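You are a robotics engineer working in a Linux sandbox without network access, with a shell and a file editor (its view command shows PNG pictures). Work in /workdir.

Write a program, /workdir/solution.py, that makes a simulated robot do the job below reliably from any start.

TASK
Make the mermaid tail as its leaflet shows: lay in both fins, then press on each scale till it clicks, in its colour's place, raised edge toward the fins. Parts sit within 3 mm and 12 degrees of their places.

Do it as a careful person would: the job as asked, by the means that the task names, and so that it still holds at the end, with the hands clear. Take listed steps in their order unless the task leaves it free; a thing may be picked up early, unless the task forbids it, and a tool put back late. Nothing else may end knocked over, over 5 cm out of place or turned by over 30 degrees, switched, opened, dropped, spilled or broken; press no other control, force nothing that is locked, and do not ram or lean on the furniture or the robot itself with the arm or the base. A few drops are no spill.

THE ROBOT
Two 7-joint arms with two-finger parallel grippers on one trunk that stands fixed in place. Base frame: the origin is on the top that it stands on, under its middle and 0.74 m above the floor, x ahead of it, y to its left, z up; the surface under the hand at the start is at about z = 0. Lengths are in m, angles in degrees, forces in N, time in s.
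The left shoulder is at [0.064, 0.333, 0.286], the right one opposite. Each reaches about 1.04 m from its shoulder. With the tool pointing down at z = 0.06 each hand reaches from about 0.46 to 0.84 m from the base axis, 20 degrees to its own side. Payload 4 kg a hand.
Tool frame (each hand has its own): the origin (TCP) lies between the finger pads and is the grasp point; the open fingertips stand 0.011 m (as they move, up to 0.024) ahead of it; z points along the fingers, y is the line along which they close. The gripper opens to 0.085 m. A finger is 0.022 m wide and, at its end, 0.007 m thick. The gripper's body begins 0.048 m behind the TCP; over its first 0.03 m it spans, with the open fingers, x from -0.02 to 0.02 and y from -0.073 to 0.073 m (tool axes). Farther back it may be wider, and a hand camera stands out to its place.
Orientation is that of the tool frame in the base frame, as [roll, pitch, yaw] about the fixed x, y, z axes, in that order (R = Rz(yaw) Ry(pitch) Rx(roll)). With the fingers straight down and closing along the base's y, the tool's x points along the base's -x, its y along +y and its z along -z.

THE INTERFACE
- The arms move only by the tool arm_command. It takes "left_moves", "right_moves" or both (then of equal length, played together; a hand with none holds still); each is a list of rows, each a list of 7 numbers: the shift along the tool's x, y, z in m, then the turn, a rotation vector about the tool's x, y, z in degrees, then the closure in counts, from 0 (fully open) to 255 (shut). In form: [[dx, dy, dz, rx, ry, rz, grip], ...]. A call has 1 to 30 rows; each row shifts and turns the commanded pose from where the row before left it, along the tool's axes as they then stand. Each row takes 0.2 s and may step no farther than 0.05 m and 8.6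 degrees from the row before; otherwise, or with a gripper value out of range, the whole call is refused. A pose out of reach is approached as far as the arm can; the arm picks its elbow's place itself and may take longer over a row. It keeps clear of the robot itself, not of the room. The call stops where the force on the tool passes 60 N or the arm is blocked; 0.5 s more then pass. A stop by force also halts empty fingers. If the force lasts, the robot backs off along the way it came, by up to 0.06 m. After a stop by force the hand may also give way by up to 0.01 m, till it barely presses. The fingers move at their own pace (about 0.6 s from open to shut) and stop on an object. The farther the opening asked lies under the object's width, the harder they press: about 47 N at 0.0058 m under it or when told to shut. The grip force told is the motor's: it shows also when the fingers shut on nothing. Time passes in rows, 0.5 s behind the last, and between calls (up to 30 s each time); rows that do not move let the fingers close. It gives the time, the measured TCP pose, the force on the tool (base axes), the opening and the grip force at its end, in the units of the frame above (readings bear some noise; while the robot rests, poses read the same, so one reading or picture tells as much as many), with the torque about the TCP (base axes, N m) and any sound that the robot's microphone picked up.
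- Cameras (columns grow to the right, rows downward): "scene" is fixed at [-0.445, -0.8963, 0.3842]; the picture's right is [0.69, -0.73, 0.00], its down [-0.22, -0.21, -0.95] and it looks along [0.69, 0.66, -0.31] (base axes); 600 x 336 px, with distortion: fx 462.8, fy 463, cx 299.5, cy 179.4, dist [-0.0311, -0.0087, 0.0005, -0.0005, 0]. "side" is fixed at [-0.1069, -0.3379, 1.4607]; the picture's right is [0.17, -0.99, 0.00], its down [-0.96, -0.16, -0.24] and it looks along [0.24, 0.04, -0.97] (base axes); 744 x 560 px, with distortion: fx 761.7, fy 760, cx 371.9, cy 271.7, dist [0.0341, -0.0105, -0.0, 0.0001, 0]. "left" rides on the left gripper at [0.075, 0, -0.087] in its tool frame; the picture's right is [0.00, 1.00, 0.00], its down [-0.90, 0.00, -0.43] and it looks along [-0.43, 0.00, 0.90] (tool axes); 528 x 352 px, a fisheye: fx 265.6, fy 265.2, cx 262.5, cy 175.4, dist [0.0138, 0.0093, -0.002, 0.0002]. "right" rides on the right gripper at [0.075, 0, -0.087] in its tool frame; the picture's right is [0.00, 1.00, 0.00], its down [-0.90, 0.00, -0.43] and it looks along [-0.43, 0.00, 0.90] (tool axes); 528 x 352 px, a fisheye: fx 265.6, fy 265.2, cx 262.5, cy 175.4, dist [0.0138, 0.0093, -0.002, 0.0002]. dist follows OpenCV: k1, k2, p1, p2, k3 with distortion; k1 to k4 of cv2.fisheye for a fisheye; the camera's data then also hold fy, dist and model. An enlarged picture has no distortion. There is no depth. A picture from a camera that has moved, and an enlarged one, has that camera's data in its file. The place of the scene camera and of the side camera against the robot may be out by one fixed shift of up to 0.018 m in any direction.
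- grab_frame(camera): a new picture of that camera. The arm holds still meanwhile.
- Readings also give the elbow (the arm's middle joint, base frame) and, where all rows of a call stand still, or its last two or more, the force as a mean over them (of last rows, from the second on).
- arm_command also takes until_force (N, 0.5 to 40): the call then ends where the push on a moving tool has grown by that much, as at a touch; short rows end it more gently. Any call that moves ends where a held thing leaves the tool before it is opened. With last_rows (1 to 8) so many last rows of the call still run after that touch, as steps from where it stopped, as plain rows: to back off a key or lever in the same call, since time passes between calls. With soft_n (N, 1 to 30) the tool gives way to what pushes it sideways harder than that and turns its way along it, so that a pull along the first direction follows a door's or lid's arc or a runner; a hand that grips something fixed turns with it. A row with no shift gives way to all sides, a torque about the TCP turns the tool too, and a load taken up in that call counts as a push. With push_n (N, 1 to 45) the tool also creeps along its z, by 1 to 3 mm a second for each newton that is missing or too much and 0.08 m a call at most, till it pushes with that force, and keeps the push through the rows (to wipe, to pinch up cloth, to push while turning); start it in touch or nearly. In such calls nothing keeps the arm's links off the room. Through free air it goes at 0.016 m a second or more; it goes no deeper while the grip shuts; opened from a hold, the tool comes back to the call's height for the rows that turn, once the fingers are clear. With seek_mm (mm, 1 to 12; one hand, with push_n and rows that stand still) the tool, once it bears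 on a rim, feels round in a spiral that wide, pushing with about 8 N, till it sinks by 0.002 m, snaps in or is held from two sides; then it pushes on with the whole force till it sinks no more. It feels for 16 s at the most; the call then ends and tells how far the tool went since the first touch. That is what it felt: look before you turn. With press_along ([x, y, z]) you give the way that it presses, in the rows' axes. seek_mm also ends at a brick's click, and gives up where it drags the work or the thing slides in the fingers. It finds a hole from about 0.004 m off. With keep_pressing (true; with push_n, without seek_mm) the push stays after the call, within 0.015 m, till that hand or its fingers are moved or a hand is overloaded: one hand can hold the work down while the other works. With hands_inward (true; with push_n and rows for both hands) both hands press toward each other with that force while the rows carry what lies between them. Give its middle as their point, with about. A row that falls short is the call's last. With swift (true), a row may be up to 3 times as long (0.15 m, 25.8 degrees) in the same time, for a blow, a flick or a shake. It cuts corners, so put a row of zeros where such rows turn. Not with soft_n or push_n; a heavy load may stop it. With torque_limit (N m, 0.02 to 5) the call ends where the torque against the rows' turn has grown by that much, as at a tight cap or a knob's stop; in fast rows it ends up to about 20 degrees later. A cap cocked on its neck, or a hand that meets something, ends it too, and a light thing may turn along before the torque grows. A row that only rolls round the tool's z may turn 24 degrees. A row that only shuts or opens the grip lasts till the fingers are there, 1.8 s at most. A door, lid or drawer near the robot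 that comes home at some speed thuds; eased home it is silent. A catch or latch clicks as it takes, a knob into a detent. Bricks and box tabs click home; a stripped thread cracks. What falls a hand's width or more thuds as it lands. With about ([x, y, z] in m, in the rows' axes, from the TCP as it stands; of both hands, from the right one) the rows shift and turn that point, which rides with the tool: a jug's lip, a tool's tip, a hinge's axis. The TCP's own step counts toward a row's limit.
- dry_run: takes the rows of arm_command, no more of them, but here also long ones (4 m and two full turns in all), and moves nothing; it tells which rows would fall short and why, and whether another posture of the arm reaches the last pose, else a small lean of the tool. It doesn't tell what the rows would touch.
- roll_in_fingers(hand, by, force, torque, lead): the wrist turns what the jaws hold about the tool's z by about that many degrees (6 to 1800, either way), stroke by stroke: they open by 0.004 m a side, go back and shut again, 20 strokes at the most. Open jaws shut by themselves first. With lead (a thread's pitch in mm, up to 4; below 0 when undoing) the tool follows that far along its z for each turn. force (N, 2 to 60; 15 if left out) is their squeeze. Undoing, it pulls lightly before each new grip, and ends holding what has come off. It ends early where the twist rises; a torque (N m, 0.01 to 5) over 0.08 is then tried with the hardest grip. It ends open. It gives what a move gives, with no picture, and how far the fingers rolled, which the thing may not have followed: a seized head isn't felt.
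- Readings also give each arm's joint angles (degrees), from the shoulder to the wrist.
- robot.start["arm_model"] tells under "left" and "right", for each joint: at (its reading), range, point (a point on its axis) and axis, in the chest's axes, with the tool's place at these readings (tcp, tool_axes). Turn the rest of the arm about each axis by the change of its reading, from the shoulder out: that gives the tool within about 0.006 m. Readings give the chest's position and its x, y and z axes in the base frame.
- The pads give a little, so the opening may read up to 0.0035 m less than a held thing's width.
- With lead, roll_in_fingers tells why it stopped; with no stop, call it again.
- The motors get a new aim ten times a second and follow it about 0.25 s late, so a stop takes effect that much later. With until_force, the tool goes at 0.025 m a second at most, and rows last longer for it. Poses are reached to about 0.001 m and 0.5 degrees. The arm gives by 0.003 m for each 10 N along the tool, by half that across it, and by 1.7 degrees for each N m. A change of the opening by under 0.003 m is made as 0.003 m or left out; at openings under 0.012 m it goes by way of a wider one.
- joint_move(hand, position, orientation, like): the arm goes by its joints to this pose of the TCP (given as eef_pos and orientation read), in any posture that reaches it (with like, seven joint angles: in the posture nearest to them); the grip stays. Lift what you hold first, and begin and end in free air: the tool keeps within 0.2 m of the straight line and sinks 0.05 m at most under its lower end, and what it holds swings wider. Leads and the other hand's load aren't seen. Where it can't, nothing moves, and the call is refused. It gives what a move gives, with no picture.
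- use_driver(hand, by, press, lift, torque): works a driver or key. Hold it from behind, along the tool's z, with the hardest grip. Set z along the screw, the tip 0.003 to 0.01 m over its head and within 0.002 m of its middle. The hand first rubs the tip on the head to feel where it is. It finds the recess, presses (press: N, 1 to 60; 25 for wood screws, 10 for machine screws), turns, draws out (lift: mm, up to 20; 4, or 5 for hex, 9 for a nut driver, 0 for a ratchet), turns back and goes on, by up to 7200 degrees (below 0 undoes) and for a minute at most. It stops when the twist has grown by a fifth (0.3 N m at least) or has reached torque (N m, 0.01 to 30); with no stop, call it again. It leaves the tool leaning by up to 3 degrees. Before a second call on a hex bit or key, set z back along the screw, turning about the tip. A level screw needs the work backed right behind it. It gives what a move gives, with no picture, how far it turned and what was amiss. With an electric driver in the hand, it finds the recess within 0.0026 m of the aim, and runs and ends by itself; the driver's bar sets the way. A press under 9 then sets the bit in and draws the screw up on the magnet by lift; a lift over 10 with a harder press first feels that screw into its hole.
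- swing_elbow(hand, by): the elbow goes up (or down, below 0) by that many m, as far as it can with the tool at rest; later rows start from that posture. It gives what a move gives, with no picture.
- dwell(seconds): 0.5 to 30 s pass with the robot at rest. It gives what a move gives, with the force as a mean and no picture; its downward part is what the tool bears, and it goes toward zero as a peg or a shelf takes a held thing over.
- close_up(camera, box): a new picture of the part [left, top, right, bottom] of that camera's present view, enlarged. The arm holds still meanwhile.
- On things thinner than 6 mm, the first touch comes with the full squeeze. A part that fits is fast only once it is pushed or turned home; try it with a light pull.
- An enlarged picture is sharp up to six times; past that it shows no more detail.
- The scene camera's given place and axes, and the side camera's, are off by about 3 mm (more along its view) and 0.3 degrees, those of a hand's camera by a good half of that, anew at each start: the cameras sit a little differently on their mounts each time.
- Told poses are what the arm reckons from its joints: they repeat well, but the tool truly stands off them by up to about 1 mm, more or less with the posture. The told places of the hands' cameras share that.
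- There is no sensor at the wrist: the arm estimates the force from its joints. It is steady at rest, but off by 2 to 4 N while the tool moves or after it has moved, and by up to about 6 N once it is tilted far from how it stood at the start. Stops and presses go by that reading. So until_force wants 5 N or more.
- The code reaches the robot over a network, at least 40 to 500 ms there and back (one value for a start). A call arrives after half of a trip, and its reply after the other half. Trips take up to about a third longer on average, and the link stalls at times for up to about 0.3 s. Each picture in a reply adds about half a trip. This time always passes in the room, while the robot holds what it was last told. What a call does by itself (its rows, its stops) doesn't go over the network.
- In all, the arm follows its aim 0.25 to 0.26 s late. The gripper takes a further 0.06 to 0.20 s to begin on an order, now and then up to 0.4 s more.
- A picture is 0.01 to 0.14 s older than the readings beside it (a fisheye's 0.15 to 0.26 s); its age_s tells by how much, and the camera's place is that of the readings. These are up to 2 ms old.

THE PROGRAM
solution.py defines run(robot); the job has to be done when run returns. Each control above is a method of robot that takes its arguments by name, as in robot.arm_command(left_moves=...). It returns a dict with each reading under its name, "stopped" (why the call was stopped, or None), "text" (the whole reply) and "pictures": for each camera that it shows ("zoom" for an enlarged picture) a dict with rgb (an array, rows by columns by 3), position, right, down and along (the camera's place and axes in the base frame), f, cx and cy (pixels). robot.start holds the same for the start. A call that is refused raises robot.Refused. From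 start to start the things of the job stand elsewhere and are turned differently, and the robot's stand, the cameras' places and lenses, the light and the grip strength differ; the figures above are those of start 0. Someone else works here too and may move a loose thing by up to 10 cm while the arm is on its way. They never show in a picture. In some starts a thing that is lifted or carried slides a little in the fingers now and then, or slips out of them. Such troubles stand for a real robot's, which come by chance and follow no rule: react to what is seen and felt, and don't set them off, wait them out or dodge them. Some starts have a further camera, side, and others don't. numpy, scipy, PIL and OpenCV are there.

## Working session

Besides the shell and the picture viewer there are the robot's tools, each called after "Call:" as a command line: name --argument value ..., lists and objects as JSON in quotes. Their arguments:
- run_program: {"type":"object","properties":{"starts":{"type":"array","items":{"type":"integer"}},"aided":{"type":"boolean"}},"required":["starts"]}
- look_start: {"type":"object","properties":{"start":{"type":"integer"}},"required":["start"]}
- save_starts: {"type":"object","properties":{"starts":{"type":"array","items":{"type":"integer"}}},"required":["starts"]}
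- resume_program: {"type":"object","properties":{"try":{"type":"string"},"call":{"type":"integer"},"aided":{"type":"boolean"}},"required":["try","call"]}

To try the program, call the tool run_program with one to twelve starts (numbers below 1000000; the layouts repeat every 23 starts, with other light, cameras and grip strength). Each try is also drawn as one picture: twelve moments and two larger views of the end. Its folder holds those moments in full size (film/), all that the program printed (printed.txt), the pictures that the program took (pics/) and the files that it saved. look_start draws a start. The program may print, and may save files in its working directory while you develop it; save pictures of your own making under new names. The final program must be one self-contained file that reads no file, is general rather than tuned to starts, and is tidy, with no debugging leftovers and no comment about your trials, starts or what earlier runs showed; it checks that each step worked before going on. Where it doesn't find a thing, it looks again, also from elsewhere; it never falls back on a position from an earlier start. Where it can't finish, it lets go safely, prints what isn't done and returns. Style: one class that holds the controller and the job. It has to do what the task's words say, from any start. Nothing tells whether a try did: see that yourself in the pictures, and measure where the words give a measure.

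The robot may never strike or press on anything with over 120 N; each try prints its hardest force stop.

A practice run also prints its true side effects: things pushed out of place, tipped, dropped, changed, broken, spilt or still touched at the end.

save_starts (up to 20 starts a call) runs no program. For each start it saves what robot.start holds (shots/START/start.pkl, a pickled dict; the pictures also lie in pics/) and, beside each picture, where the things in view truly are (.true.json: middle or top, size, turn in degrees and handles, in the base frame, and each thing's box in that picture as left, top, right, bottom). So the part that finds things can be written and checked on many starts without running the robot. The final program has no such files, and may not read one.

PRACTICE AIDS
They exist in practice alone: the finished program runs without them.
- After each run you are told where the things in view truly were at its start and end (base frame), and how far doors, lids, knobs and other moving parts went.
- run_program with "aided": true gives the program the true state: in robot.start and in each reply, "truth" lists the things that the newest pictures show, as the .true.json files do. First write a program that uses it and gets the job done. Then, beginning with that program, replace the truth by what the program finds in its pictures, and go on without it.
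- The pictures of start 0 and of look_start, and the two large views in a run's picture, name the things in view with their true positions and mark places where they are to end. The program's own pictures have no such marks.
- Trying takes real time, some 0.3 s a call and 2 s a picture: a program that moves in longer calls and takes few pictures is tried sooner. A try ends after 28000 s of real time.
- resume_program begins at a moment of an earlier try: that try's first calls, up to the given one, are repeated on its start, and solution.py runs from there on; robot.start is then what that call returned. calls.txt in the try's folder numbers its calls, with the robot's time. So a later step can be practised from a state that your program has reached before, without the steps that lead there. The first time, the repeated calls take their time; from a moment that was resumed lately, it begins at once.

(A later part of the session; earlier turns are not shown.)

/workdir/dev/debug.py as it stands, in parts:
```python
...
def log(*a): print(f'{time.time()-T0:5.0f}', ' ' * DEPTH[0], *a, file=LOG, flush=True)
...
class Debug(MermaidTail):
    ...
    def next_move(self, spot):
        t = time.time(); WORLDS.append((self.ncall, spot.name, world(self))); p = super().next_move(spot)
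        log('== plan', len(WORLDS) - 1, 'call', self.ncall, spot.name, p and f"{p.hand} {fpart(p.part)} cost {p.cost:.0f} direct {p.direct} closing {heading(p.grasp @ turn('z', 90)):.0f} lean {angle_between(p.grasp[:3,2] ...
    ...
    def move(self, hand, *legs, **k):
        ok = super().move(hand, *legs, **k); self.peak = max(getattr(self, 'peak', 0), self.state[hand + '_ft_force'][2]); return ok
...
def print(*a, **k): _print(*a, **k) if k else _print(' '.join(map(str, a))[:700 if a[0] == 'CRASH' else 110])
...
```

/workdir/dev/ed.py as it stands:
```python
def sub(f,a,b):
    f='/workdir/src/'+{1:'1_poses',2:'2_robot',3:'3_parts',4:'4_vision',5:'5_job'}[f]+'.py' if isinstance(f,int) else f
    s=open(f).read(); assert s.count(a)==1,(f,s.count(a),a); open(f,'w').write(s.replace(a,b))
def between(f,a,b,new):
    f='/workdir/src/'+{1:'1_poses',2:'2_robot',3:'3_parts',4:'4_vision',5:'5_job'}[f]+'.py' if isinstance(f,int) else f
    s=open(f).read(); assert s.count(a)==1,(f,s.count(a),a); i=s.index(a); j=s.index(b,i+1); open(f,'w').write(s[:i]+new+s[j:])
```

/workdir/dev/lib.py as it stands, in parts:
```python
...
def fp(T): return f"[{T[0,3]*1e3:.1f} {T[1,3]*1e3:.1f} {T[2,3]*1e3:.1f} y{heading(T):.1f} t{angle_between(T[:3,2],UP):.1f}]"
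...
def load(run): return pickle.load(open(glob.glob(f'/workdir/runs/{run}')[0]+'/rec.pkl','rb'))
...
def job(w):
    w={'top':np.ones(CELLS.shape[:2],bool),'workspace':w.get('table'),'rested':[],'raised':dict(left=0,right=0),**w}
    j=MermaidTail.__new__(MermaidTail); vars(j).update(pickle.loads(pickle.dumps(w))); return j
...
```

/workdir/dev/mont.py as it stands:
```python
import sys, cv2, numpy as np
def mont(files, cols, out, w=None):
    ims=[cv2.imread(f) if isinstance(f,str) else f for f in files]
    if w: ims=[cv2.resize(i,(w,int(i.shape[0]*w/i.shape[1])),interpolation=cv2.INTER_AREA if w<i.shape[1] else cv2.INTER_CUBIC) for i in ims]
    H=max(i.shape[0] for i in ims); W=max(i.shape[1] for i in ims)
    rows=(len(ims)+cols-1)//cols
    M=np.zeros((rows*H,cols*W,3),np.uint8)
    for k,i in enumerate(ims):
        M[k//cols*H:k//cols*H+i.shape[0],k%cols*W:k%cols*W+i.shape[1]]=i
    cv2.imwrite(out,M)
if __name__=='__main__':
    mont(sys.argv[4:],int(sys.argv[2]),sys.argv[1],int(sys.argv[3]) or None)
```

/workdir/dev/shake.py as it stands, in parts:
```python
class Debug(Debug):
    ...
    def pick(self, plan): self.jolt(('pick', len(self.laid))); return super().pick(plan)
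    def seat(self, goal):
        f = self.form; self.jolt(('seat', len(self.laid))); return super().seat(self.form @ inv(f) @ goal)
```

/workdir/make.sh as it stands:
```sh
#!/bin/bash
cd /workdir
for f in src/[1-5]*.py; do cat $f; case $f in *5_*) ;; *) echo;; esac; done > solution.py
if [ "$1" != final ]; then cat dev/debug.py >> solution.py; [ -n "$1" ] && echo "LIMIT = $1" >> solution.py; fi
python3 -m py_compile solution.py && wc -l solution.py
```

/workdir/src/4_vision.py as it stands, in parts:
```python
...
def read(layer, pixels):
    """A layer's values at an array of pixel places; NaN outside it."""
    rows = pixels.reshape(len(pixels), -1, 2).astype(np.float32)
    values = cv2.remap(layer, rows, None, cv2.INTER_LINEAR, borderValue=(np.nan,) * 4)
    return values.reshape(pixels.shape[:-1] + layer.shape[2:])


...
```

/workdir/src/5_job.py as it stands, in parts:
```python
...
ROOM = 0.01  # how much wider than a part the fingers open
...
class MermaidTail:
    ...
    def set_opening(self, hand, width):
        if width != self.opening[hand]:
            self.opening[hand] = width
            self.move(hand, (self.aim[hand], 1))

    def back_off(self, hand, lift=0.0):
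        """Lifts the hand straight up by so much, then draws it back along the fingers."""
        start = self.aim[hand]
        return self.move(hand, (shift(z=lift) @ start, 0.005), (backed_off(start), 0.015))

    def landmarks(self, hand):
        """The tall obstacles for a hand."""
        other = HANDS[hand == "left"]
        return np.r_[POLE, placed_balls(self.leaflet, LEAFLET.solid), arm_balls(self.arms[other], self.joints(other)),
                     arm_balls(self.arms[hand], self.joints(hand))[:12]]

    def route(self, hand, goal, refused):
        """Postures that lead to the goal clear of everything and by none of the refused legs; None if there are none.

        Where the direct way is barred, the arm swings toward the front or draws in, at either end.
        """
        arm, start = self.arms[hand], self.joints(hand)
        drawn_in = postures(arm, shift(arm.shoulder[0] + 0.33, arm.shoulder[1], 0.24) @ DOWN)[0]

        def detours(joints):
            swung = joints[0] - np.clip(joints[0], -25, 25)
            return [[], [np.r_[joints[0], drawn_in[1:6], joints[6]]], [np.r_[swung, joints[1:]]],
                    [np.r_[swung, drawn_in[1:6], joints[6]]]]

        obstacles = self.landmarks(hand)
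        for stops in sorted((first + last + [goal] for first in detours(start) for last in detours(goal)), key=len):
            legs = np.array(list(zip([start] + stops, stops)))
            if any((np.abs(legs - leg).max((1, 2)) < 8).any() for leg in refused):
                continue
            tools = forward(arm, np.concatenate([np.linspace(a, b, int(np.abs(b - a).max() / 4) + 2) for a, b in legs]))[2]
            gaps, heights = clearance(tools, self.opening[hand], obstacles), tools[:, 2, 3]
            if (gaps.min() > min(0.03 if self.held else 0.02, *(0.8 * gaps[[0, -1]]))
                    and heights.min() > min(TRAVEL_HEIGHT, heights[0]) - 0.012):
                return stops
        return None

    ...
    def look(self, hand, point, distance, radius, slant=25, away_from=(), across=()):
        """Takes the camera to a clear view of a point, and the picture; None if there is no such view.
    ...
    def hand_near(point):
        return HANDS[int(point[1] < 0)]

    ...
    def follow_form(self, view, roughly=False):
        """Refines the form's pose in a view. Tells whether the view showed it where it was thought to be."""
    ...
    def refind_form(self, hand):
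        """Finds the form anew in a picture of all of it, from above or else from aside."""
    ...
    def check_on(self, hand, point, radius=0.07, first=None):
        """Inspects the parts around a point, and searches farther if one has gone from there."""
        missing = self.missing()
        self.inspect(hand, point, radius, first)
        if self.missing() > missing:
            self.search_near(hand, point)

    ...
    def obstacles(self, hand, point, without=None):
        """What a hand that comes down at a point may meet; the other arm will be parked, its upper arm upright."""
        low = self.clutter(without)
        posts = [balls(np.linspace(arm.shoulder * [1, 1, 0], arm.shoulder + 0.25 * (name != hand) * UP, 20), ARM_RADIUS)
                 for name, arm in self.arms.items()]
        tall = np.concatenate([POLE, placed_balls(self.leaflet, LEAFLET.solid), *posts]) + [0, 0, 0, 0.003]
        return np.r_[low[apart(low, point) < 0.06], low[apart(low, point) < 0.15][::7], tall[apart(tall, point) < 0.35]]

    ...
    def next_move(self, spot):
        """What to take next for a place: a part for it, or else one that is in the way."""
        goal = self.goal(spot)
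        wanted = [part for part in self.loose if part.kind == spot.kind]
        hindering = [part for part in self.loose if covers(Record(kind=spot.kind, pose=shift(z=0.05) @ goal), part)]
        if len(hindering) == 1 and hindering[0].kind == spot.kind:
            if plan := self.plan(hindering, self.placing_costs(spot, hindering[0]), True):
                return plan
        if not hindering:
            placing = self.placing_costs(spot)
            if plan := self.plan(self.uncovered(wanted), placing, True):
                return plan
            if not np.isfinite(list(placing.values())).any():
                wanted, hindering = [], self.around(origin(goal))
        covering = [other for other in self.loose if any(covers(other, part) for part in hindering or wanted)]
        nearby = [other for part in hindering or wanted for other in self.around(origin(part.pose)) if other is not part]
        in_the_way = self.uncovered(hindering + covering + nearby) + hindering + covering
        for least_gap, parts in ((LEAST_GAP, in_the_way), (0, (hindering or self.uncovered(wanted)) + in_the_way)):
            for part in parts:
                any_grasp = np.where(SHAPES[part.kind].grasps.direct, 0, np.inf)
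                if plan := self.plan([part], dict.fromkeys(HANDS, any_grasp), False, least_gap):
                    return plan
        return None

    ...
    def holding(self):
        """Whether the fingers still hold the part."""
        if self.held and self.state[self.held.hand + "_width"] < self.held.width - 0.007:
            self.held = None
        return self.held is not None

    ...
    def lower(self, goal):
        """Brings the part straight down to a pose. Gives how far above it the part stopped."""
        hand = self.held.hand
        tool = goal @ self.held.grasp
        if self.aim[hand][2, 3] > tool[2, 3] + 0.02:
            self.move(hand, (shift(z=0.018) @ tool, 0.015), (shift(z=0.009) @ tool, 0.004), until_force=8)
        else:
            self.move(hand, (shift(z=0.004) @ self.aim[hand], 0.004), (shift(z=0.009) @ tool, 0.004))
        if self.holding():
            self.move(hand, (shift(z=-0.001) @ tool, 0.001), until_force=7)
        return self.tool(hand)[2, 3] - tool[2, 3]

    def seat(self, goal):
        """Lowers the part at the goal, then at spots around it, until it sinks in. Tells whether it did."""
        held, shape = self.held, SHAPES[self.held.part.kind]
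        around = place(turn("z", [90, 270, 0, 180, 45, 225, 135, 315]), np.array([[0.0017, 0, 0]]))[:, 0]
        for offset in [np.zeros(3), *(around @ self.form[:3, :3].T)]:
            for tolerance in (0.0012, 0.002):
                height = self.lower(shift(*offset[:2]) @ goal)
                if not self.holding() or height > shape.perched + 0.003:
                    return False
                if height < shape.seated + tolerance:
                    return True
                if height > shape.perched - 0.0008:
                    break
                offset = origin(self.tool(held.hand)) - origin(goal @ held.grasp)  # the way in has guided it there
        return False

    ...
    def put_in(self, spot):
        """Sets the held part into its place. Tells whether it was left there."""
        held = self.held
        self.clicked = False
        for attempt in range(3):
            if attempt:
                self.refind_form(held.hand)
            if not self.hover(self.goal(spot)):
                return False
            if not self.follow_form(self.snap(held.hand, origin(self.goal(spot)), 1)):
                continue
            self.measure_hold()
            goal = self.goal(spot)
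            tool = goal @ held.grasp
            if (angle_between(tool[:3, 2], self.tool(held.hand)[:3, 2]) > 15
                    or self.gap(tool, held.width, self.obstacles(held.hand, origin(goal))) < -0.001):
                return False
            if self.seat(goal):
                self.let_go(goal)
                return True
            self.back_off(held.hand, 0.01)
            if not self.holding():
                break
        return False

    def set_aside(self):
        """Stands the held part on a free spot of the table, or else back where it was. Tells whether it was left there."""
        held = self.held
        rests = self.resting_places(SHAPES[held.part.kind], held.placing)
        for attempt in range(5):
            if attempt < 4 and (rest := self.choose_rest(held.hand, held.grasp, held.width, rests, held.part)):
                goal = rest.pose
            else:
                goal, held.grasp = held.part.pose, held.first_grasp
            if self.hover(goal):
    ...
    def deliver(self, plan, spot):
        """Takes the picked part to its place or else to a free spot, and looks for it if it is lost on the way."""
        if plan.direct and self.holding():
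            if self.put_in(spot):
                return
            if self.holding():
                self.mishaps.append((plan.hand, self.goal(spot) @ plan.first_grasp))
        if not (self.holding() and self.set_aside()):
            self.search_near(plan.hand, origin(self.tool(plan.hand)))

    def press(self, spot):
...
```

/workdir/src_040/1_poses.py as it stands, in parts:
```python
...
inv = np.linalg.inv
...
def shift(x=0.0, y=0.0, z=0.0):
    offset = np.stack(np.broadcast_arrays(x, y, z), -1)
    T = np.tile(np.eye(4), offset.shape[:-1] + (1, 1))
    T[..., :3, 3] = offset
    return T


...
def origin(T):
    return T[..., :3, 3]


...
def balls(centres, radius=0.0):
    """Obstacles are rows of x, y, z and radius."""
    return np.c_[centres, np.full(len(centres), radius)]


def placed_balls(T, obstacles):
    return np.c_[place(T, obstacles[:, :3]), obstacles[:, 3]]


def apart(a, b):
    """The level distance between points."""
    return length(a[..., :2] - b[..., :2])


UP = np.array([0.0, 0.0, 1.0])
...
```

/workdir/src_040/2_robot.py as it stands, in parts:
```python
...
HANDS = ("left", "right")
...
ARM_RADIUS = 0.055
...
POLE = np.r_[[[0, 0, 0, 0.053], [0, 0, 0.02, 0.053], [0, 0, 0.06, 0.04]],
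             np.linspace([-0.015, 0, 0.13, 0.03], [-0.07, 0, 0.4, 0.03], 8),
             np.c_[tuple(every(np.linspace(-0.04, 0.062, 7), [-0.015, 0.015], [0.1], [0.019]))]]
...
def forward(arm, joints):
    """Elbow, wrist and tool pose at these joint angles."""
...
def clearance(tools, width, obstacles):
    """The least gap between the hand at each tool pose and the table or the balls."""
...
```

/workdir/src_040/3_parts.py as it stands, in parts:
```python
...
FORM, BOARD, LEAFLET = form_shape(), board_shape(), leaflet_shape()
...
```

View /workdir/runs/041_start4617/film.png

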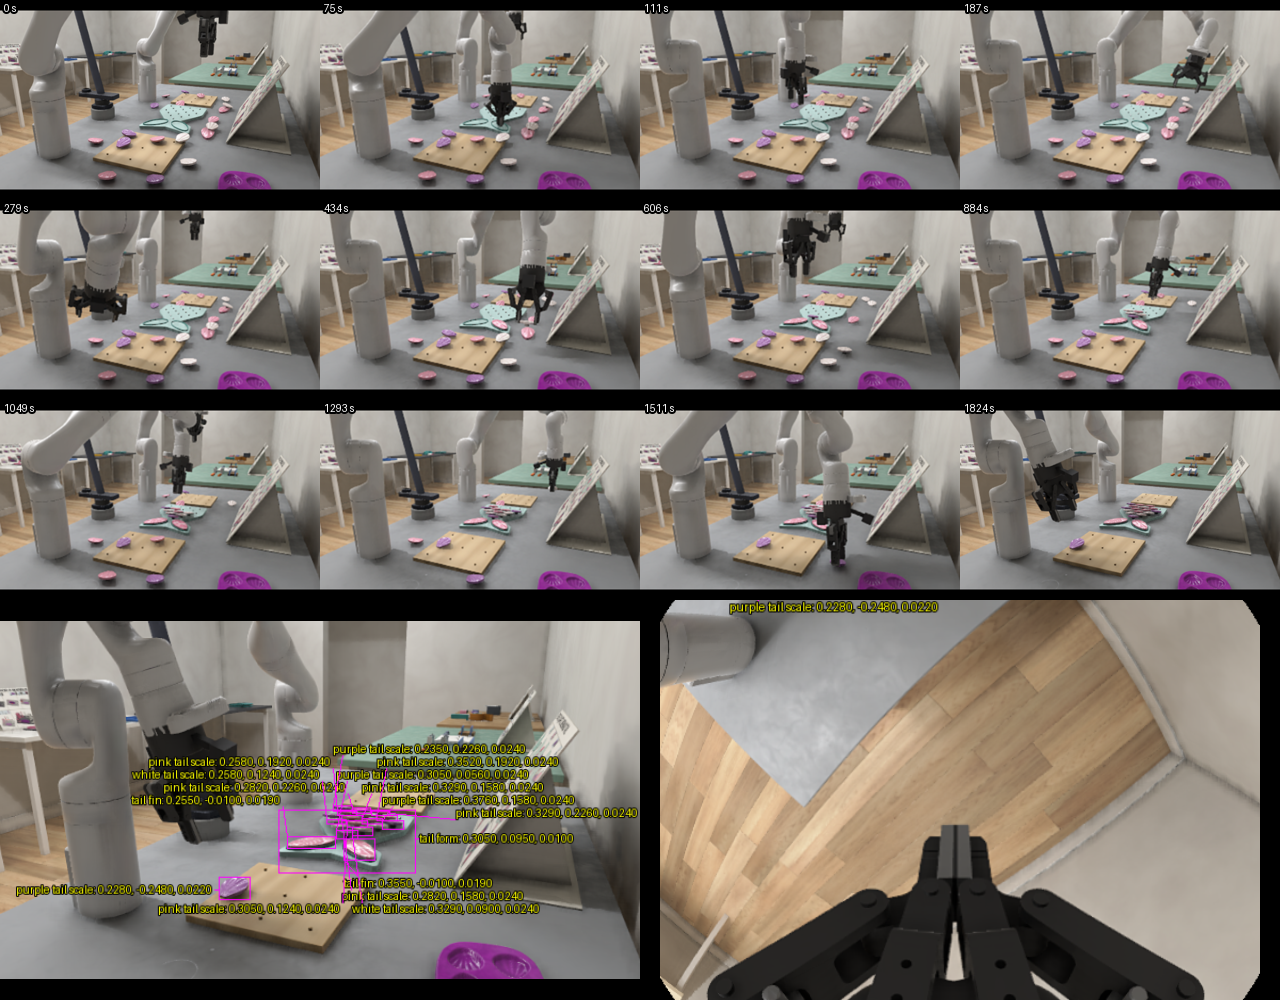

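```bash
cd /workdir; cat > dev/d9.py <<'E'
exec(open('/workdir/dev/lib.py').read())
d=load('041_start4617'); j=job(d['end']); arm=j.arms['left']; j.opening['left']=0.038; j.held=Record()
ob=j.landmarks('left')
for start in ([80.6,56,1.3,47.6,11.7,86.4,-69.1],[80.7,54.5,1.4,43.5,11.6,91.9,-67.9]):
    start=np.array(start); j.state['left_joint angles']=start
    for goal in ([12.3,26.6,15,118.6,-27.8,48,-156.3],[69.4,62.7,0,40.6,-6.4,61.8,83.9],[80.1,58.2,0,50.6,12.6,81.7,-70.8]):
        goal=np.array(goal)
        tools=forward(arm,np.linspace(start,goal,14))[2]
        print(clearance(tools,0.038,ob)*1e3, j.route('left',goal,[]) is not None)
    g=np.array([clearance(forward(arm,start)[2],0.038,o[None]) for o in ob]); print(ob[g.argmin()],g.min())
print(fp(forward(arm,goal)[2]))
E
python3 dev/d9.py
```

```text
[ -5.24  63.32 113.67 109.37 105.46 101.91  98.71  95.82  93.2   90.83  88.65  86.65  84.79  83.07] False
[-5.24 -0.2   8.81 21.33 36.42 51.47 62.64 68.91 70.95 75.22 79.52 72.83 70.12 73.27] False
[-5.24 -4.12 -2.97 -3.52 -4.07 -4.51 -4.77 -4.84 -4.72 -4.42 -3.93 -3.27 -2.43 -1.44] False
[ 0.07 -0.35  0.44  0.06] -0.005238119810819626
[ -8.27  60.81 131.67 137.71 130.27 123.3  116.82 110.8  105.21 100.05  95.27  90.85  86.79  83.07] False
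[-8.27 -1.08  8.63 20.68 35.48 49.71 60.48 66.62 68.72 73.18 76.92 71.84 69.92 73.27] False
[-8.27 -5.96 -7.14 -8.04 -8.14 -7.44 -5.99 -3.84 -3.6  -4.53 -4.8  -4.35 -3.22 -1.44] False
[ 0.07 -0.36  0.47  0.06] -0.008268356621265412
[228.0 -251.1 109.7 y-13.2 t163.9]
```

```bash
cd /workdir; cat > dev/e52.py <<'E'
from ed import *
sub(5,'''            if (gaps.min() > min(0.03 if self.held else 0.02, *(0.8 * gaps[[0, -1]]))
''','''            if (gaps.min() > min(0.03 if self.held else 0.02, *(0.8 * gaps[[0, -1]]), gaps[0] - 0.002)
''')
sub(5,'''        posts = [balls(np.linspace(arm.shoulder * [1, 1, 0], arm.shoulder + 0.25 * (name != hand) * UP, 20), ARM_RADIUS)
                 for name, arm in self.arms.items()]
        tall = np.concatenate([POLE, placed_balls(self.leaflet, LEAFLET.solid), *posts]) + [0, 0, 0, 0.003]
''','''        posts = [balls(np.linspace(arm.shoulder * [1, 1, 0], arm.shoulder, 12), ARM_RADIUS) for arm in self.arms.values()]
        shoulder = self.arms[HANDS[hand == "left"]].shoulder
        upper_arm = balls(np.linspace(shoulder, shoulder + [0.02, 0, 0.25], 10), ARM_RADIUS + 0.008)
        tall = np.concatenate([POLE, placed_balls(self.leaflet, LEAFLET.solid), *posts, upper_arm]) + [0, 0, 0, 0.003]
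''')
sub(5,'''            if not self.holding():
                return False
            rests.cost[apart(origin(rests.spots), origin(goal)) < 0.01] = np.inf
        raise RuntimeError("there is no place to put a part down")
''','''            if not self.holding():
                break
            rests.cost[apart(origin(rests.spots), origin(goal)) < 0.01] = np.inf
        return False

    def put_down(self):
        """Sets a part that is still held down on whatever is straight below it."""
        if self.holding():
            held, self.held = self.held, None
            self.move(held.hand, (shift(z=-self.aim[held.hand][2, 3]) @ self.aim[held.hand], 0.005), until_force=7)
            self.set_opening(held.hand, held.width + ROOM)
            self.back_off(held.hand)
''')
sub(5,'''        if not (self.holding() and self.set_aside()):
''','''        if not (self.holding() and self.set_aside()):
            self.put_down()
''')
sub(5,'''        if self.holding():
            hand = self.held.hand
            self.move(hand, (shift(z=-self.aim[hand][2, 3]) @ self.aim[hand], 0.005), until_force=7)
            self.set_opening(hand, self.held.width + ROOM)
            self.back_off(hand)
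''','''        self.put_down()
''')
E
cd dev; python3 e52.py; cd ..; python3 dev/d9.py | cut -c1-20,95-; cat > dev/d10.py <<'E'
exec(open('/workdir/dev/lib.py').read())
import re
for run in sys.argv[1:]:
    d=load(run); out=[]
    logs={int(m[1]):m[2] for m in re.finditer(r'== plan (\d+) call \d+ .*? cost (\d+)',open(f'/workdir/runs/{run}/log.txt').read())}
    for k,(c,name,w) in enumerate(d['worlds']):
        j=job(w); spot=[s for s in FORM.places if s.name==name][0]
        j.laid=[[s for s in FORM.places if s.name==l.name][0] for l in j.laid]
        p=j.next_move(spot); new=f'{p.cost:.0f}' if p else None
        if new!=logs.get(k): out.append((k,logs.get(k),new))
    print(run,out,flush=True)
E
(OMP_NUM_THREADS=1 python3 dev/d10.py 041_start4617 041_start2084 041_start3002 041_start3012 041_start3013 > /tmp/a.txt 2>&1 &); OMP_NUM_THREADS=1 python3 dev/d10.py 041_start3024 041_start3040 041_start3046 041_start4616 041_start3005; sleep 10; cat /tmp/a.txt
```

```text
[ -5.24  63.32 113.63.07] True
[-5.24 -0.2   8.81 2
[-5.24 -4.12 -2.97 -
[ 0.07 -0.35  0.44  
[ -8.27  60.81 131.63.07] True
[-8.27 -1.08  8.63 2
[-8.27 -5.96 -7.14 -
[ 0.07 -0.36  0.47  
[228.0 -251.1 109.7 
041_start3024 []
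041_start3040 [(6, '201', '208')]
041_start3046 [(23, '480', '495')]
041_start4616 [(22, '228', '246')]
041_start3005 []
041_start4617 [(18, '218', '223'), (22, '221', '239')]
041_start2084 [(26, '324', '321')]
041_start3002 []
041_start3012 []
041_start3013 []
```

```bash
cd /workdir; grep -E '== plan|pick F|lower|REFIND|SEARCH|calibrated|hold ' runs/041_start2084/log.txt | cut -c1-140 | awk '/lower/{n++; s=s" "$3; next} {if(n) print "      lowers",s; n=0; s=""; print}' | grep -v "True \[" | head -100
```

```text
    0  SEARCH ALL
   82  calibrated True right raised -0.16 [258.5 102.6 0.0 y-91.1 t0.0] [ 1.7 -1.5  1.2] [-0.1 -0.1  0. ] views to 13
  124  calibrated True left raised 1.34 [258.5 103.6 0.0 y-90.7 t0.0] [-1.7 -3.9  5. ] [-0.1  0.3 -0.4] views to 18
  287  == plan 0 call 182 fin 1 left fin[480.0 257.6 3.0 y-83.0 t2.6]0.83 cost 88 direct True closing -90 lean 0 slant 3 0.4s
  299  pick FAILED 0.0572
  301  == plan 1 call 191 fin 1 left purple[447.0 37.5 13.3 y111.5 t5.3]0.84 cost 454 direct False closing 90 lean 0 slant 17 1.9s
      lowers  -1.2
  349  == plan 2 call 216 fin 1 left fin[438.6 52.8 0.0 y-68.9 t0.0]0.95 cost 45 direct True closing -90 lean 0 slant 0 0.4s
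      lowers  0.3
  395  == plan 3 call 242 fin 2 left pink[470.3 260.1 11.5 y111.4 t2.5]0.82 cost 457 direct False closing 90 lean 0 slant 14 0.4s
  406  SEARCH NEAR [469.8 260.   22.6]
  448  pick FAILED 0.0853
  448  == plan 4 call 281 fin 2 right fin[478.8 257.7 0.0 y-82.9 t0.0]0.84 cost 341 direct True closing 90 lean 8 slant 8 0.2s
  460  pick FAILED 0.0572
  461  == plan 5 call 289 fin 2 right pink[470.0 260.8 10.5 y112.8 t3.3]0.98 cost 649 direct False closing -60 lean 16 slant 11 0.6s
  471  SEARCH NEAR [469.4 260.7  21.6]
  481  pick FAILED 0.0853
  481  == plan 6 call 303 fin 2 left fin[478.6 258.7 0.0 y-83.1 t0.0]0.88 cost 501 direct True closing -90 lean 0 slant 0 0.2s
  496  pick FAILED 0.0572
  497  == plan 7 call 313 fin 2 left pink[470.2 260.1 11.4 y111.3 t2.7]0.82 cost 829 direct False closing 60 lean 8 slant 7 0.6s
      lowers  0.8
  536  == plan 8 call 337 fin 2 left fin[478.5 257.9 0.0 y-82.6 t0.0]0.96 cost 467 direct True closing 90 lean 0 slant 0 0.2s
  560  pick FAILED 0.0572
  560  == plan 9 call 355 fin 2 right fin[474.1 256.2 3.2 y-79.7 t2.6]0.95 cost 779 direct True closing 90 lean 0 slant 3 0.2s
      lowers  -0.2
  629  == plan 10 call 395 purple scale 1 of row 1 right purple[479.4 -39.8 0.0 y-59.8 t0.0]0.97 cost 162 direct True closing 0 lean 0 slant
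      lowers  1.7
  689  == plan 11 call 430 white scale 1 of row 2 right white[459.4 -331.6 0.0 y-107.7 t0.0]1.00 cost 194 direct True closing 0 lean 8 slant
      lowers  1.2
  745  == plan 12 call 464 white scale 2 of row 2 right white[432.0 -113.4 0.0 y-176.3 t0.0]0.99 cost 196 direct True closing 0 lean 8 slant
      lowers  1.6
  792  == plan 13 call 498 white scale 1 of row 3 right white[296.8 -385.6 0.0 y173.1 t0.0]0.98 cost 201 direct True closing 0 lean 8 slant 
      lowers  1.3
  848  == plan 14 call 532 pink scale 2 of row 3 right pink[421.5 133.0 3.3 y-26.2 t0.2]0.98 cost 156 direct True closing 0 lean 0 slant 14 
      lowers  1.1
  901  == plan 15 call 566 white scale 3 of row 3 left white[498.0 383.1 0.0 y173.3 t0.0]0.97 cost 233 direct True closing 0 lean 8 slant 16
      lowers  4.4 4.1 3.5 3.9 7.9 5.0 5.2 4.1 4.1 7.6 3.6 3.9 8.0
  982  REFIND
      lowers  3.9 5.1 3.1 3.1
 1043  == plan 16 call 642 purple scale 1 of row 4 right purple[357.1 308.5 4.0 y-159.7 t17.2]0.88 cost 243 direct True closing 0 lean 0 sla
      lowers  1.6
 1119  == plan 17 call 677 pink scale 2 of row 4 right pink[418.7 39.2 0.0 y-119.2 t0.0]1.00 cost 204 direct True closing 0 lean 0 slant 14 
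      lowers  1.4
 1183  == plan 18 call 711 pink scale 3 of row 4 right pink[460.5 -222.4 0.0 y159.9 t0.0]0.97 cost 208 direct True closing 0 lean 0 slant 14
      lowers  1.6
 1257  == plan 19 call 746 purple scale 4 of row 4 left purple[187.9 -137.0 1.4 y62.9 t12.8]0.98 cost 166 direct True closing 0 lean 8 slant
      lowers  7.2 3.0 3.2
 1342  == plan 20 call 787 pink scale 1 of row 5 left pink[278.3 -312.4 12.0 y-32.9 t0.0]1.00 cost 258 direct True closing 0 lean 26 slant 2
      lowers  7.3 7.3 7.5 7.4 7.2 7.3 7.2 7.1 7.2
 1410  REFIND
      lowers  7.2 7.1 7.3 7.2 7.2 7.3 7.3 7.4 7.2
 1449  REFIND
      lowers  7.6 7.5 7.4 7.8 7.5 7.6 7.4 7.2 7.5
      lowers  -1.1
 1510  == plan 21 call 895 pink scale 1 of row 5 right pink[479.3 -339.4 0.0 y-57.5 t0.0]0.99 cost 233 direct True closing 0 lean 0 slant 14
      lowers  1.2
 1575  == plan 22 call 932 white scale 2 of row 5 left white[166.6 412.1 0.0 y-6.7 t0.0]0.97 cost 342 direct True closing 0 lean 36 slant 38
 1609  hold 192 FAILED [0. 0. 0.] [ 0. -0. -0.]
      lowers  1.4
 1659  == plan 23 call 968 pink scale 3 of row 5 left pink[247.1 585.2 0.0 y-29.0 t0.0]0.99 cost 265 direct True closing 0 lean 0 slant 14 0
      lowers  4.2 2.2
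 1728  == plan 24 call 1004 purple scale 1 of row 6 left purple[385.3 395.0 12.0 y-154.9 t0.0]0.79 cost 312 direct True closing 0 lean 26 sl
      lowers  5.0 1.5
 1799  == plan 25 call 1040 pink scale 2 of row 6 left pink[464.4 487.0 0.0 y-126.0 t0.0]0.97 cost 298 direct True closing 0 lean 26 slant 2
      lowers  1.9
 1868  == plan 26 call 1073 pink scale 3 of row 6 left pink[132.7 -242.3 0.0 y-141.3 t0.0]0.97 cost 324 direct True closing 0 lean 8 slant 1
      lowers  2.5
 1950  == plan 27 call 1109 purple scale 4 of row 6 left purple[201.0 -366.9 0.0 y-84.4 t0.0]0.99 cost 456 direct False closing -90 lean 0 s
      lowers  0.6
 1996  == plan 28 call 1137 purple scale 4 of row 6 left purple[279.1 -399.5 0.0 y-29.7 t0.0]0.99 cost 195 direct True closing 0 lean 8 slan
      lowers  7.3 3.1 3.1
 2069  == plan 29 call 1182 fin 1 right fin[305.9 -2.6 14.0 y-48.8 t0.0]0.98 cost 78 direct True closing 90 lean 0 slant 0 0.4s
```

```bash
cd /workdir; grep -B8 -A4 "None" runs/041_start3040/log.txt | cut -c1-200 | head -30; grep -h "== plan.* fin [12] " runs/0[34]*/log.txt | awk '$4>15' | cut -c1-130
cat > dev/e53.py <<'E'
from ed import *
sub(5,'''    def seat(self, goal):
        """Lowers the part at the goal, then at spots around it, until it sinks in. Tells whether it did."""''','''    def seat(self, goal, radius):
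        """Lowers the part at the goal, then on a circle around it, until it sinks in. Tells whether it did."""''')
sub(5,'np.array([[0.0017, 0, 0]])','np.array([[radius, 0, 0]])')
sub(5,'''        for attempt in range(3):
            if attempt:
                self.refind_form(held.hand)''','''        for attempt, radius in enumerate((0.0017, 0.0032, 0.0017)):
            if attempt:
                self.refind_form(held.hand)''')
sub(5,'if self.seat(goal):','if self.seat(goal, radius):')
sub(5,'''            goal = self.goal(spot)
            self.laid = [done for done in self.laid if done is not spot]
            self.loose.append(Record(kind=spot.kind, pose=goal, score=0))
            self.check_on(self.hand_near(origin(goal)), origin(goal), 0.04)
''','''            point = origin(self.goal(spot))
            hand = self.hand_near(point)
            view = self.look(hand, point, 0.22, 1, slant=12)
            if view and not self.follow_form(view, roughly=True):
                self.refind_form(hand)
            self.laid = [done for done in self.laid if done is not spot]
            self.loose.append(Record(kind=spot.kind, pose=self.goal(spot), score=0))
            self.check_on(hand, point, 0.04, view)
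''')
sub('/workdir/dev/shake.py','''    def seat(self, goal):''','''    def seat(self, goal, radius):''')
sub('/workdir/dev/shake.py','''inv(f) @ goal)''','''inv(f) @ goal, radius)''')
E
cd dev; python3 e53.py; cd ..; grep -n "def check_fins" -A16 src/5_job.py
```

```text
 1724  form 205 True [221.9 105.1 0.0 y-99.8 t0.0]
 1726  hold 206 True [0.4 1.1 0. ] [-0.8  0.  -0. ]
 1735  lower 2.6 err [ 1.2 -0.9] F [-0.7 -1.1  1.3]
 1740  form 207 True [221.8 105.4 0.0 y-99.9 t0.0]
 1745  stock 65 [207, 208] [267.1 229.2  25.1] 0.7s pink[267.9 229.3 14.0 y-99.3 t0.0]0.97 missing 0
 1745  lies [-0.2  0.7 -0. ] [-0.  -0.   0.5]
 1767  # 1002 1930.8 ['heard: snap']
 1771  press True 34 N
 1771  == plan 23 call 1003 purple scale 4 of row 6 None 0.7s
 1772  == plan 24 call 1003 purple scale 4 of row 6 None 0.4s
 1772  SEARCH ALL
 1816  fixtures [209, 210, 211, 212, 213, 214, 215, 216] [222.4 104.7 0.0 y-100.3 t0.0] leaflet [561.0 80.1 0.0 y1.0 t0.0] ['[304.5 -224.2 0.0 y-0.1 t0.0]', '[306.0 415.5 0.0 y0.5 t0.0]']
 1826  stock 66 [217, 218] [ 432. -232.   16.] 0.4s purple[430.0 -233.3 3.0 y-21.7 t18.7]0.96 missing 0
 1826  == plan 25 call 1037 purple scale 4 of row 6 right purple[430.0 -233.3 3.0 y-21.7 t18.7]0.96 cost 241 direct True closing 0 lean 8 slant 3 0.4s
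 1837  == plan 24 call 916 fin 1 right fin[310.5 -135.2 14.0 y-51.4 t0.0]0.97 cost 92 direct True closing 90 lean 0 slant 0 0.4s
 2069  == plan 29 call 1182 fin 1 right fin[305.9 -2.6 14.0 y-48.8 t0.0]0.98 cost 78 direct True closing 90 lean 0 slant 0 0.4s
 1943  == plan 28 call 1112 fin 2 left fin[255.9 -281.7 14.0 y-133.5 t0.0]0.98 cost 102 direct True closing 90 lean 0 slant 0 0.2s
 2001  == plan 29 call 1139 fin 2 left fin[259.5 -275.7 17.7 y-132.7 t3.5]0.96 cost 69 direct True closing 90 lean 0 slant 3 0.2s
 1708  == plan 23 call 966 fin 1 right fin[352.3 -224.7 14.0 y-48.0 t0.0]0.98 cost 95 direct True closing 90 lean 0 slant 0 0.4s
823:    def check_fins(self):
824-        """The fins only lie in their rings: looks at each again, and lays it anew if it has left its place."""
825-        for spot in FORM.places[:2]:
826-            point = origin(self.goal(spot))
827-            hand = self.hand_near(point)
828-            view = self.look(hand, point, 0.22, 1, slant=12)
829-            if view and not self.follow_form(view, roughly=True):
830-                self.refind_form(hand)
831-            self.laid = [done for done in self.laid if done is not spot]
832-            self.loose.append(Record(kind=spot.kind, pose=self.goal(spot), score=0))
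833-            self.check_on(hand, point, 0.04, view)
834-            self.fill(spot)
835-
836-    def work(self):
837-        if not any(self.search_everywhere(x) for x in (0.33, 0.27, 0.4)):
838-            raise RuntimeError("the form is not in sight")
839-        for hand in sorted(HANDS, key=lambda name: name in self.parked):
```

```bash
cd /workdir; for f in $(grep -l -E "== plan (1[6-9]|[2-9][0-9]) call [0-9]+ fin [12] " runs/0[2-4]*/log.txt); do echo $f; n=$(grep -n -E "== plan (1[6-9]|[2-9][0-9]) call [0-9]+ fin [12] " $f | head -1 | cut -d: -f1); sed -n "$((n-9)),$((n+26))p" $f | grep -E "form|stock|plan|lies|lower|JOLT" | cut -c1-150; done | head -90
```

```text
runs/026_start694/log.txt
 1567  form 181 True [222.3 105.5 -0.0 y-100.2 t0.0]
 1578  lower 1.6 err [-0.2 -0.3] F [-1.3 -2.2  6.4]
 1583  form 183 True [221.7 105.3 -0.0 y-100.3 t0.0]
 1594  stock 63 [184, 185] [314.8 220.9  25.1] 0.5s purple[314.7 220.5 14.0 y-100.0 t0.0]0.99 missing 0
 1594  lies [0.5 0.1 0. ] [-0.  -0.   0.2]
 1622  stock 64 [186, 187] [252.1  -7.1  14. ] 0.5s fin[253.9 -9.0 14.0 y-57.7 t0.0]0.98 missing 0
 1623  == plan 23 call 915 fin 1 right fin[253.9 -9.0 14.0 y-57.7 t0.0]0.98 cost 78 direct True closing 90 lean 0 slant 0 0.3s
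 1637  stock 65 [189, 188] [253.9  -9.   14. ] 0.6s fin[254.2 -8.4 14.0 y-57.9 t0.0]0.97 missing 0
 1649  form 190 True [222.7 103.9 -0.0 y-100.0 t0.0]
 1659  lower 0.0 err [ 0.4 -0. ] F [-0.3  1.7  1.8]
 1664  form 192 True [222.7 103.9 -0.0 y-100.0 t0.0]
 1668  stock 66 [192, 193] [253.7  -8.3  14. ] 0.5s fin[254.2 -9.3 14.0 y-58.1 t0.0]0.97 missing 0
 1668  lies [ 1.1 -0.   0. ] [-0.  -0.  -0.1]
 1683  stock 67 [194, 195] [155.2   9.   14. ] 0.5s fin[154.5 9.9 14.0 y-142.1 t0.0]0.98 missing 0
runs/040_start4609/log.txt
 1786  form 183 True [265.4 -25.0 -0.0 y-93.1 t0.0]
 1797  lower 1.2 err [ 0.  -0.6] F [-0.3  1.3  1.5]
 1802  form 185 True [265.4 -25.2 -0.0 y-93.1 t0.0]
 1807  stock 62 [185, 186] [342.9 100.9  25.1] 0.6s purple[343.2 100.5 14.0 y-93.3 t0.0]0.96 missing 0
 1807  lies [0.4 0.3 0. ] [-0.  -0.  -0.2]
 1837  stock 63 [187, 188] [ 309.7 -132.8   14. ] 0.6s fin[310.5 -135.2 14.0 y-51.4 t0.0]0.97 missing 0
 1837  == plan 24 call 916 fin 1 right fin[310.5 -135.2 14.0 y-51.4 t0.0]0.97 cost 92 direct True closing 90 lean 0 slant 0 0.4s
 1848  stock 64 [190, 189] [ 310.5 -135.2   14. ] 0.6s fin[310.6 -134.5 14.0 y-51.5 t0.0]0.99 missing 0
 1863  form 191 True [266.0 -26.0 -0.0 y-93.3 t0.0]
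 1872  lower 0.1 err [-0.5 -0.4] F [0.9 1.3 2.8]
 1878  form 193 True [266.1 -26.1 -0.0 y-93.4 t0.0]
 1883  stock 65 [193, 194] [ 309.8 -133.9   14. ] 0.6s fin[309.4 -134.5 14.0 y-51.2 t0.0]0.98 missing 0
 1883  lies [ 0.2 -0.7  0. ] [-0.  -0.   0.1]
 1892  stock 66 [195, 196] [ 210. -128.   14.] 0.5s fin[210.1 -128.5 14.0 y-135.3 t0.0]0.97 missing 0
runs/041_start2084/log.txt
 2024  lower 7.3 err [ 0.  -0.4] F [ 2.  -1.3  3.3]
 2030  lower 3.1 err [1.1 0.1] F [ 3.1 -0.6  2.2]
 2036  lower 3.1 err [-0.3 -0.2] F [ 1.6 -1.2  2.2]
 2040  form 229 True [259.5 102.4 0.0 y-90.6 t0.0]
 2044  stock 77 [229, 230] [331.5 231.   25.1] 0.6s purple[331.6 231.4 14.0 y-91.1 t0.0]0.93 missing 0
 2044  lies [-0.4  0.1 -0. ] [ 0.  -0.  -0.5]
 2068  stock 78 [231, 232] [308.4  -3.2  14. ] 0.6s fin[305.9 -2.6 14.0 y-48.8 t0.0]0.98 missing 0
 2069  == plan 29 call 1182 fin 1 right fin[305.9 -2.6 14.0 y-48.8 t0.0]0.98 cost 78 direct True closing 90 lean 0 slant 0 0.4s
 2079  stock 79 [234, 233] [305.9  -2.6  14. ] 0.6s fin[305.2 -2.4 14.0 y-49.0 t0.0]0.98 missing 0
 2087  form 235 True [258.4 102.4 0.0 y-91.1 t0.0]
 2093  lower 0.2 err [ 0.5 -0. ] F [-1.6 -2.6  3.2]
 2096  form 237 True [258.2 102.3 0.0 y-91.0 t0.0]
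 2099  stock 80 [237, 238] [306.4  -3.6  14. ] 0.6s fin[306.4 -3.6 14.0 y-49.2 t0.0]0.98 missing 0
 2099  lies [ 0. -0. -0.] [-0.  -0.  -0.2]
 2105  stock 81 [239, 240] [206.3  -1.9  14. ] 0.5s fin[206.5 -2.3 14.0 y-132.9 t0.0]0.96 missing 0
runs/041_start3002/log.txt
 1902  lower 1.9 err [ 0.8 -0.1] F [-3.2 -1.6  0.4]
 1906  form 234 True [306.2 -175.9 -0.0 y-91.2 t0.0]
 1911  stock 75 [234, 235] [379.4 -47.5  25.1] 0.6s purple[379.4 -47.4 14.0 y-91.5 t0.0]0.93 missing 0
 1911  lies [-0.1 -0.1  0. ] [-0.  -0.  -0.3]
 1934  stock 76 [236, 237] [ 354.  -282.1   14. ] 0.6s fin[355.6 -282.8 14.0 y-49.3 t0.0]0.97 missing 0
 1943  stock 77 [238, 239] [ 254.  -279.9   14. ] 0.5s fin[255.9 -281.7 14.0 y-133.5 t0.0]0.98 missing 0
 1943  == plan 28 call 1112 fin 2 left fin[255.9 -281.7 14.0 y-133.5 t0.0]0.98 cost 102 direct True closing 90 lean 0 slant 0 0.2s
 1967  stock 78 [241, 240] [ 255.9 -281.7   14. ] 0.6s fin[256.5 -281.0 14.0 y-132.9 t0.0]0.94 missing 0
 2000  stock 79 [244, 245] [ 268. -268.   16.] 0.7s fin[259.5 -275.7 17.7 y-132.7 t3.5]0.96 missing 0
 2001  == plan 29 call 1139 fin 2 left fin[259.5 -275.7 17.7 y-132.7 t3.5]0.96 cost 69 direct True closing 90 lean 0 slant 3 0.2s
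 2015  stock 80 [247, 246] [ 259.5 -275.7   17.7] 0.7s fin[259.6 -275.2 17.0 y-132.4 t3.3]0.93 missing 0
 2023  form 248 True [307.6 -176.6 -0.0 y-90.9 t0.0]
 2029  lower 0.5 err [0.2 0.1] F [-0.1 -0.3  2.8]
 2032  form 250 True [307.6 -176.2 -0.0 y-90.9 t0.0]
 2036  stock 81 [250, 251] [ 255.9 -280.9   14. ] 0.6s fin[255.6 -281.3 14.0 y-132.8 t0.0]0.87 missing 0
 2036  lies [0.5 0.1 0. ] [-0.  -0.   0.1]
runs/041_start3005/log.txt
 1663  form 198 True [301.0 -117.4 -0.0 y-90.2 t0.0]
 1674  lower 1.5 err [-0.9 -0.4] F [-1.7 -0.6  2.1]
 1678  form 200 True [300.9 -117.2 -0.0 y-90.0 t0.0]
 1683  stock 61 [200, 201] [371.9  12.4  25.1] 0.6s purple[371.5 12.6 14.0 y-89.3 t0.0]0.97 missing 0
 1683  lies [-0.3 -0.4  0. ] [0.  0.  0.9]
 1708  stock 62 [202, 203] [ 350.8 -222.3   14. ] 0.6s fin[352.3 -224.7 14.0 y-48.0 t0.0]0.98 missing 0
 1708  == plan 23 call 966 fin 1 right fin[352.3 -224.7 14.0 y-48.0 t0.0]0.98 cost 95 direct True closing 90 lean 0 slant 0 0.4s
 1718  stock 63 [205, 204] [ 352.3 -224.7   14. ] 0.6s fin[351.7 -224.7 14.0 y-48.2 t0.0]0.98 missing 0
 1730  form 206 True [301.6 -119.0 -0.0 y-90.1 t0.0]
 1738  lower 0.1 err [0.3 0.5] F [1.4 1.1 1.7]
 1742  form 208 True [301.6 -119.1 -0.0 y-90.1 t0.0]
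 1746  stock 64 [208, 209] [ 351.5 -224.2   14. ] 0.5s fin[351.9 -224.3 14.0 y-47.9 t0.0]0.97 missing 0
 1746  lies [0.4 0.3 0. ] [-0.  -0.   0.2]
 1754  stock 65 [210, 211] [ 251.5 -224.1   14. ] 0.5s fin[251.3 -224.5 14.0 y-132.3 t0.0]0.99 missing 0
```

```bash
cd /workdir; ./make.sh; rm -rf src_042; cp -r src src_042
```

```text
1644 solution.py
```

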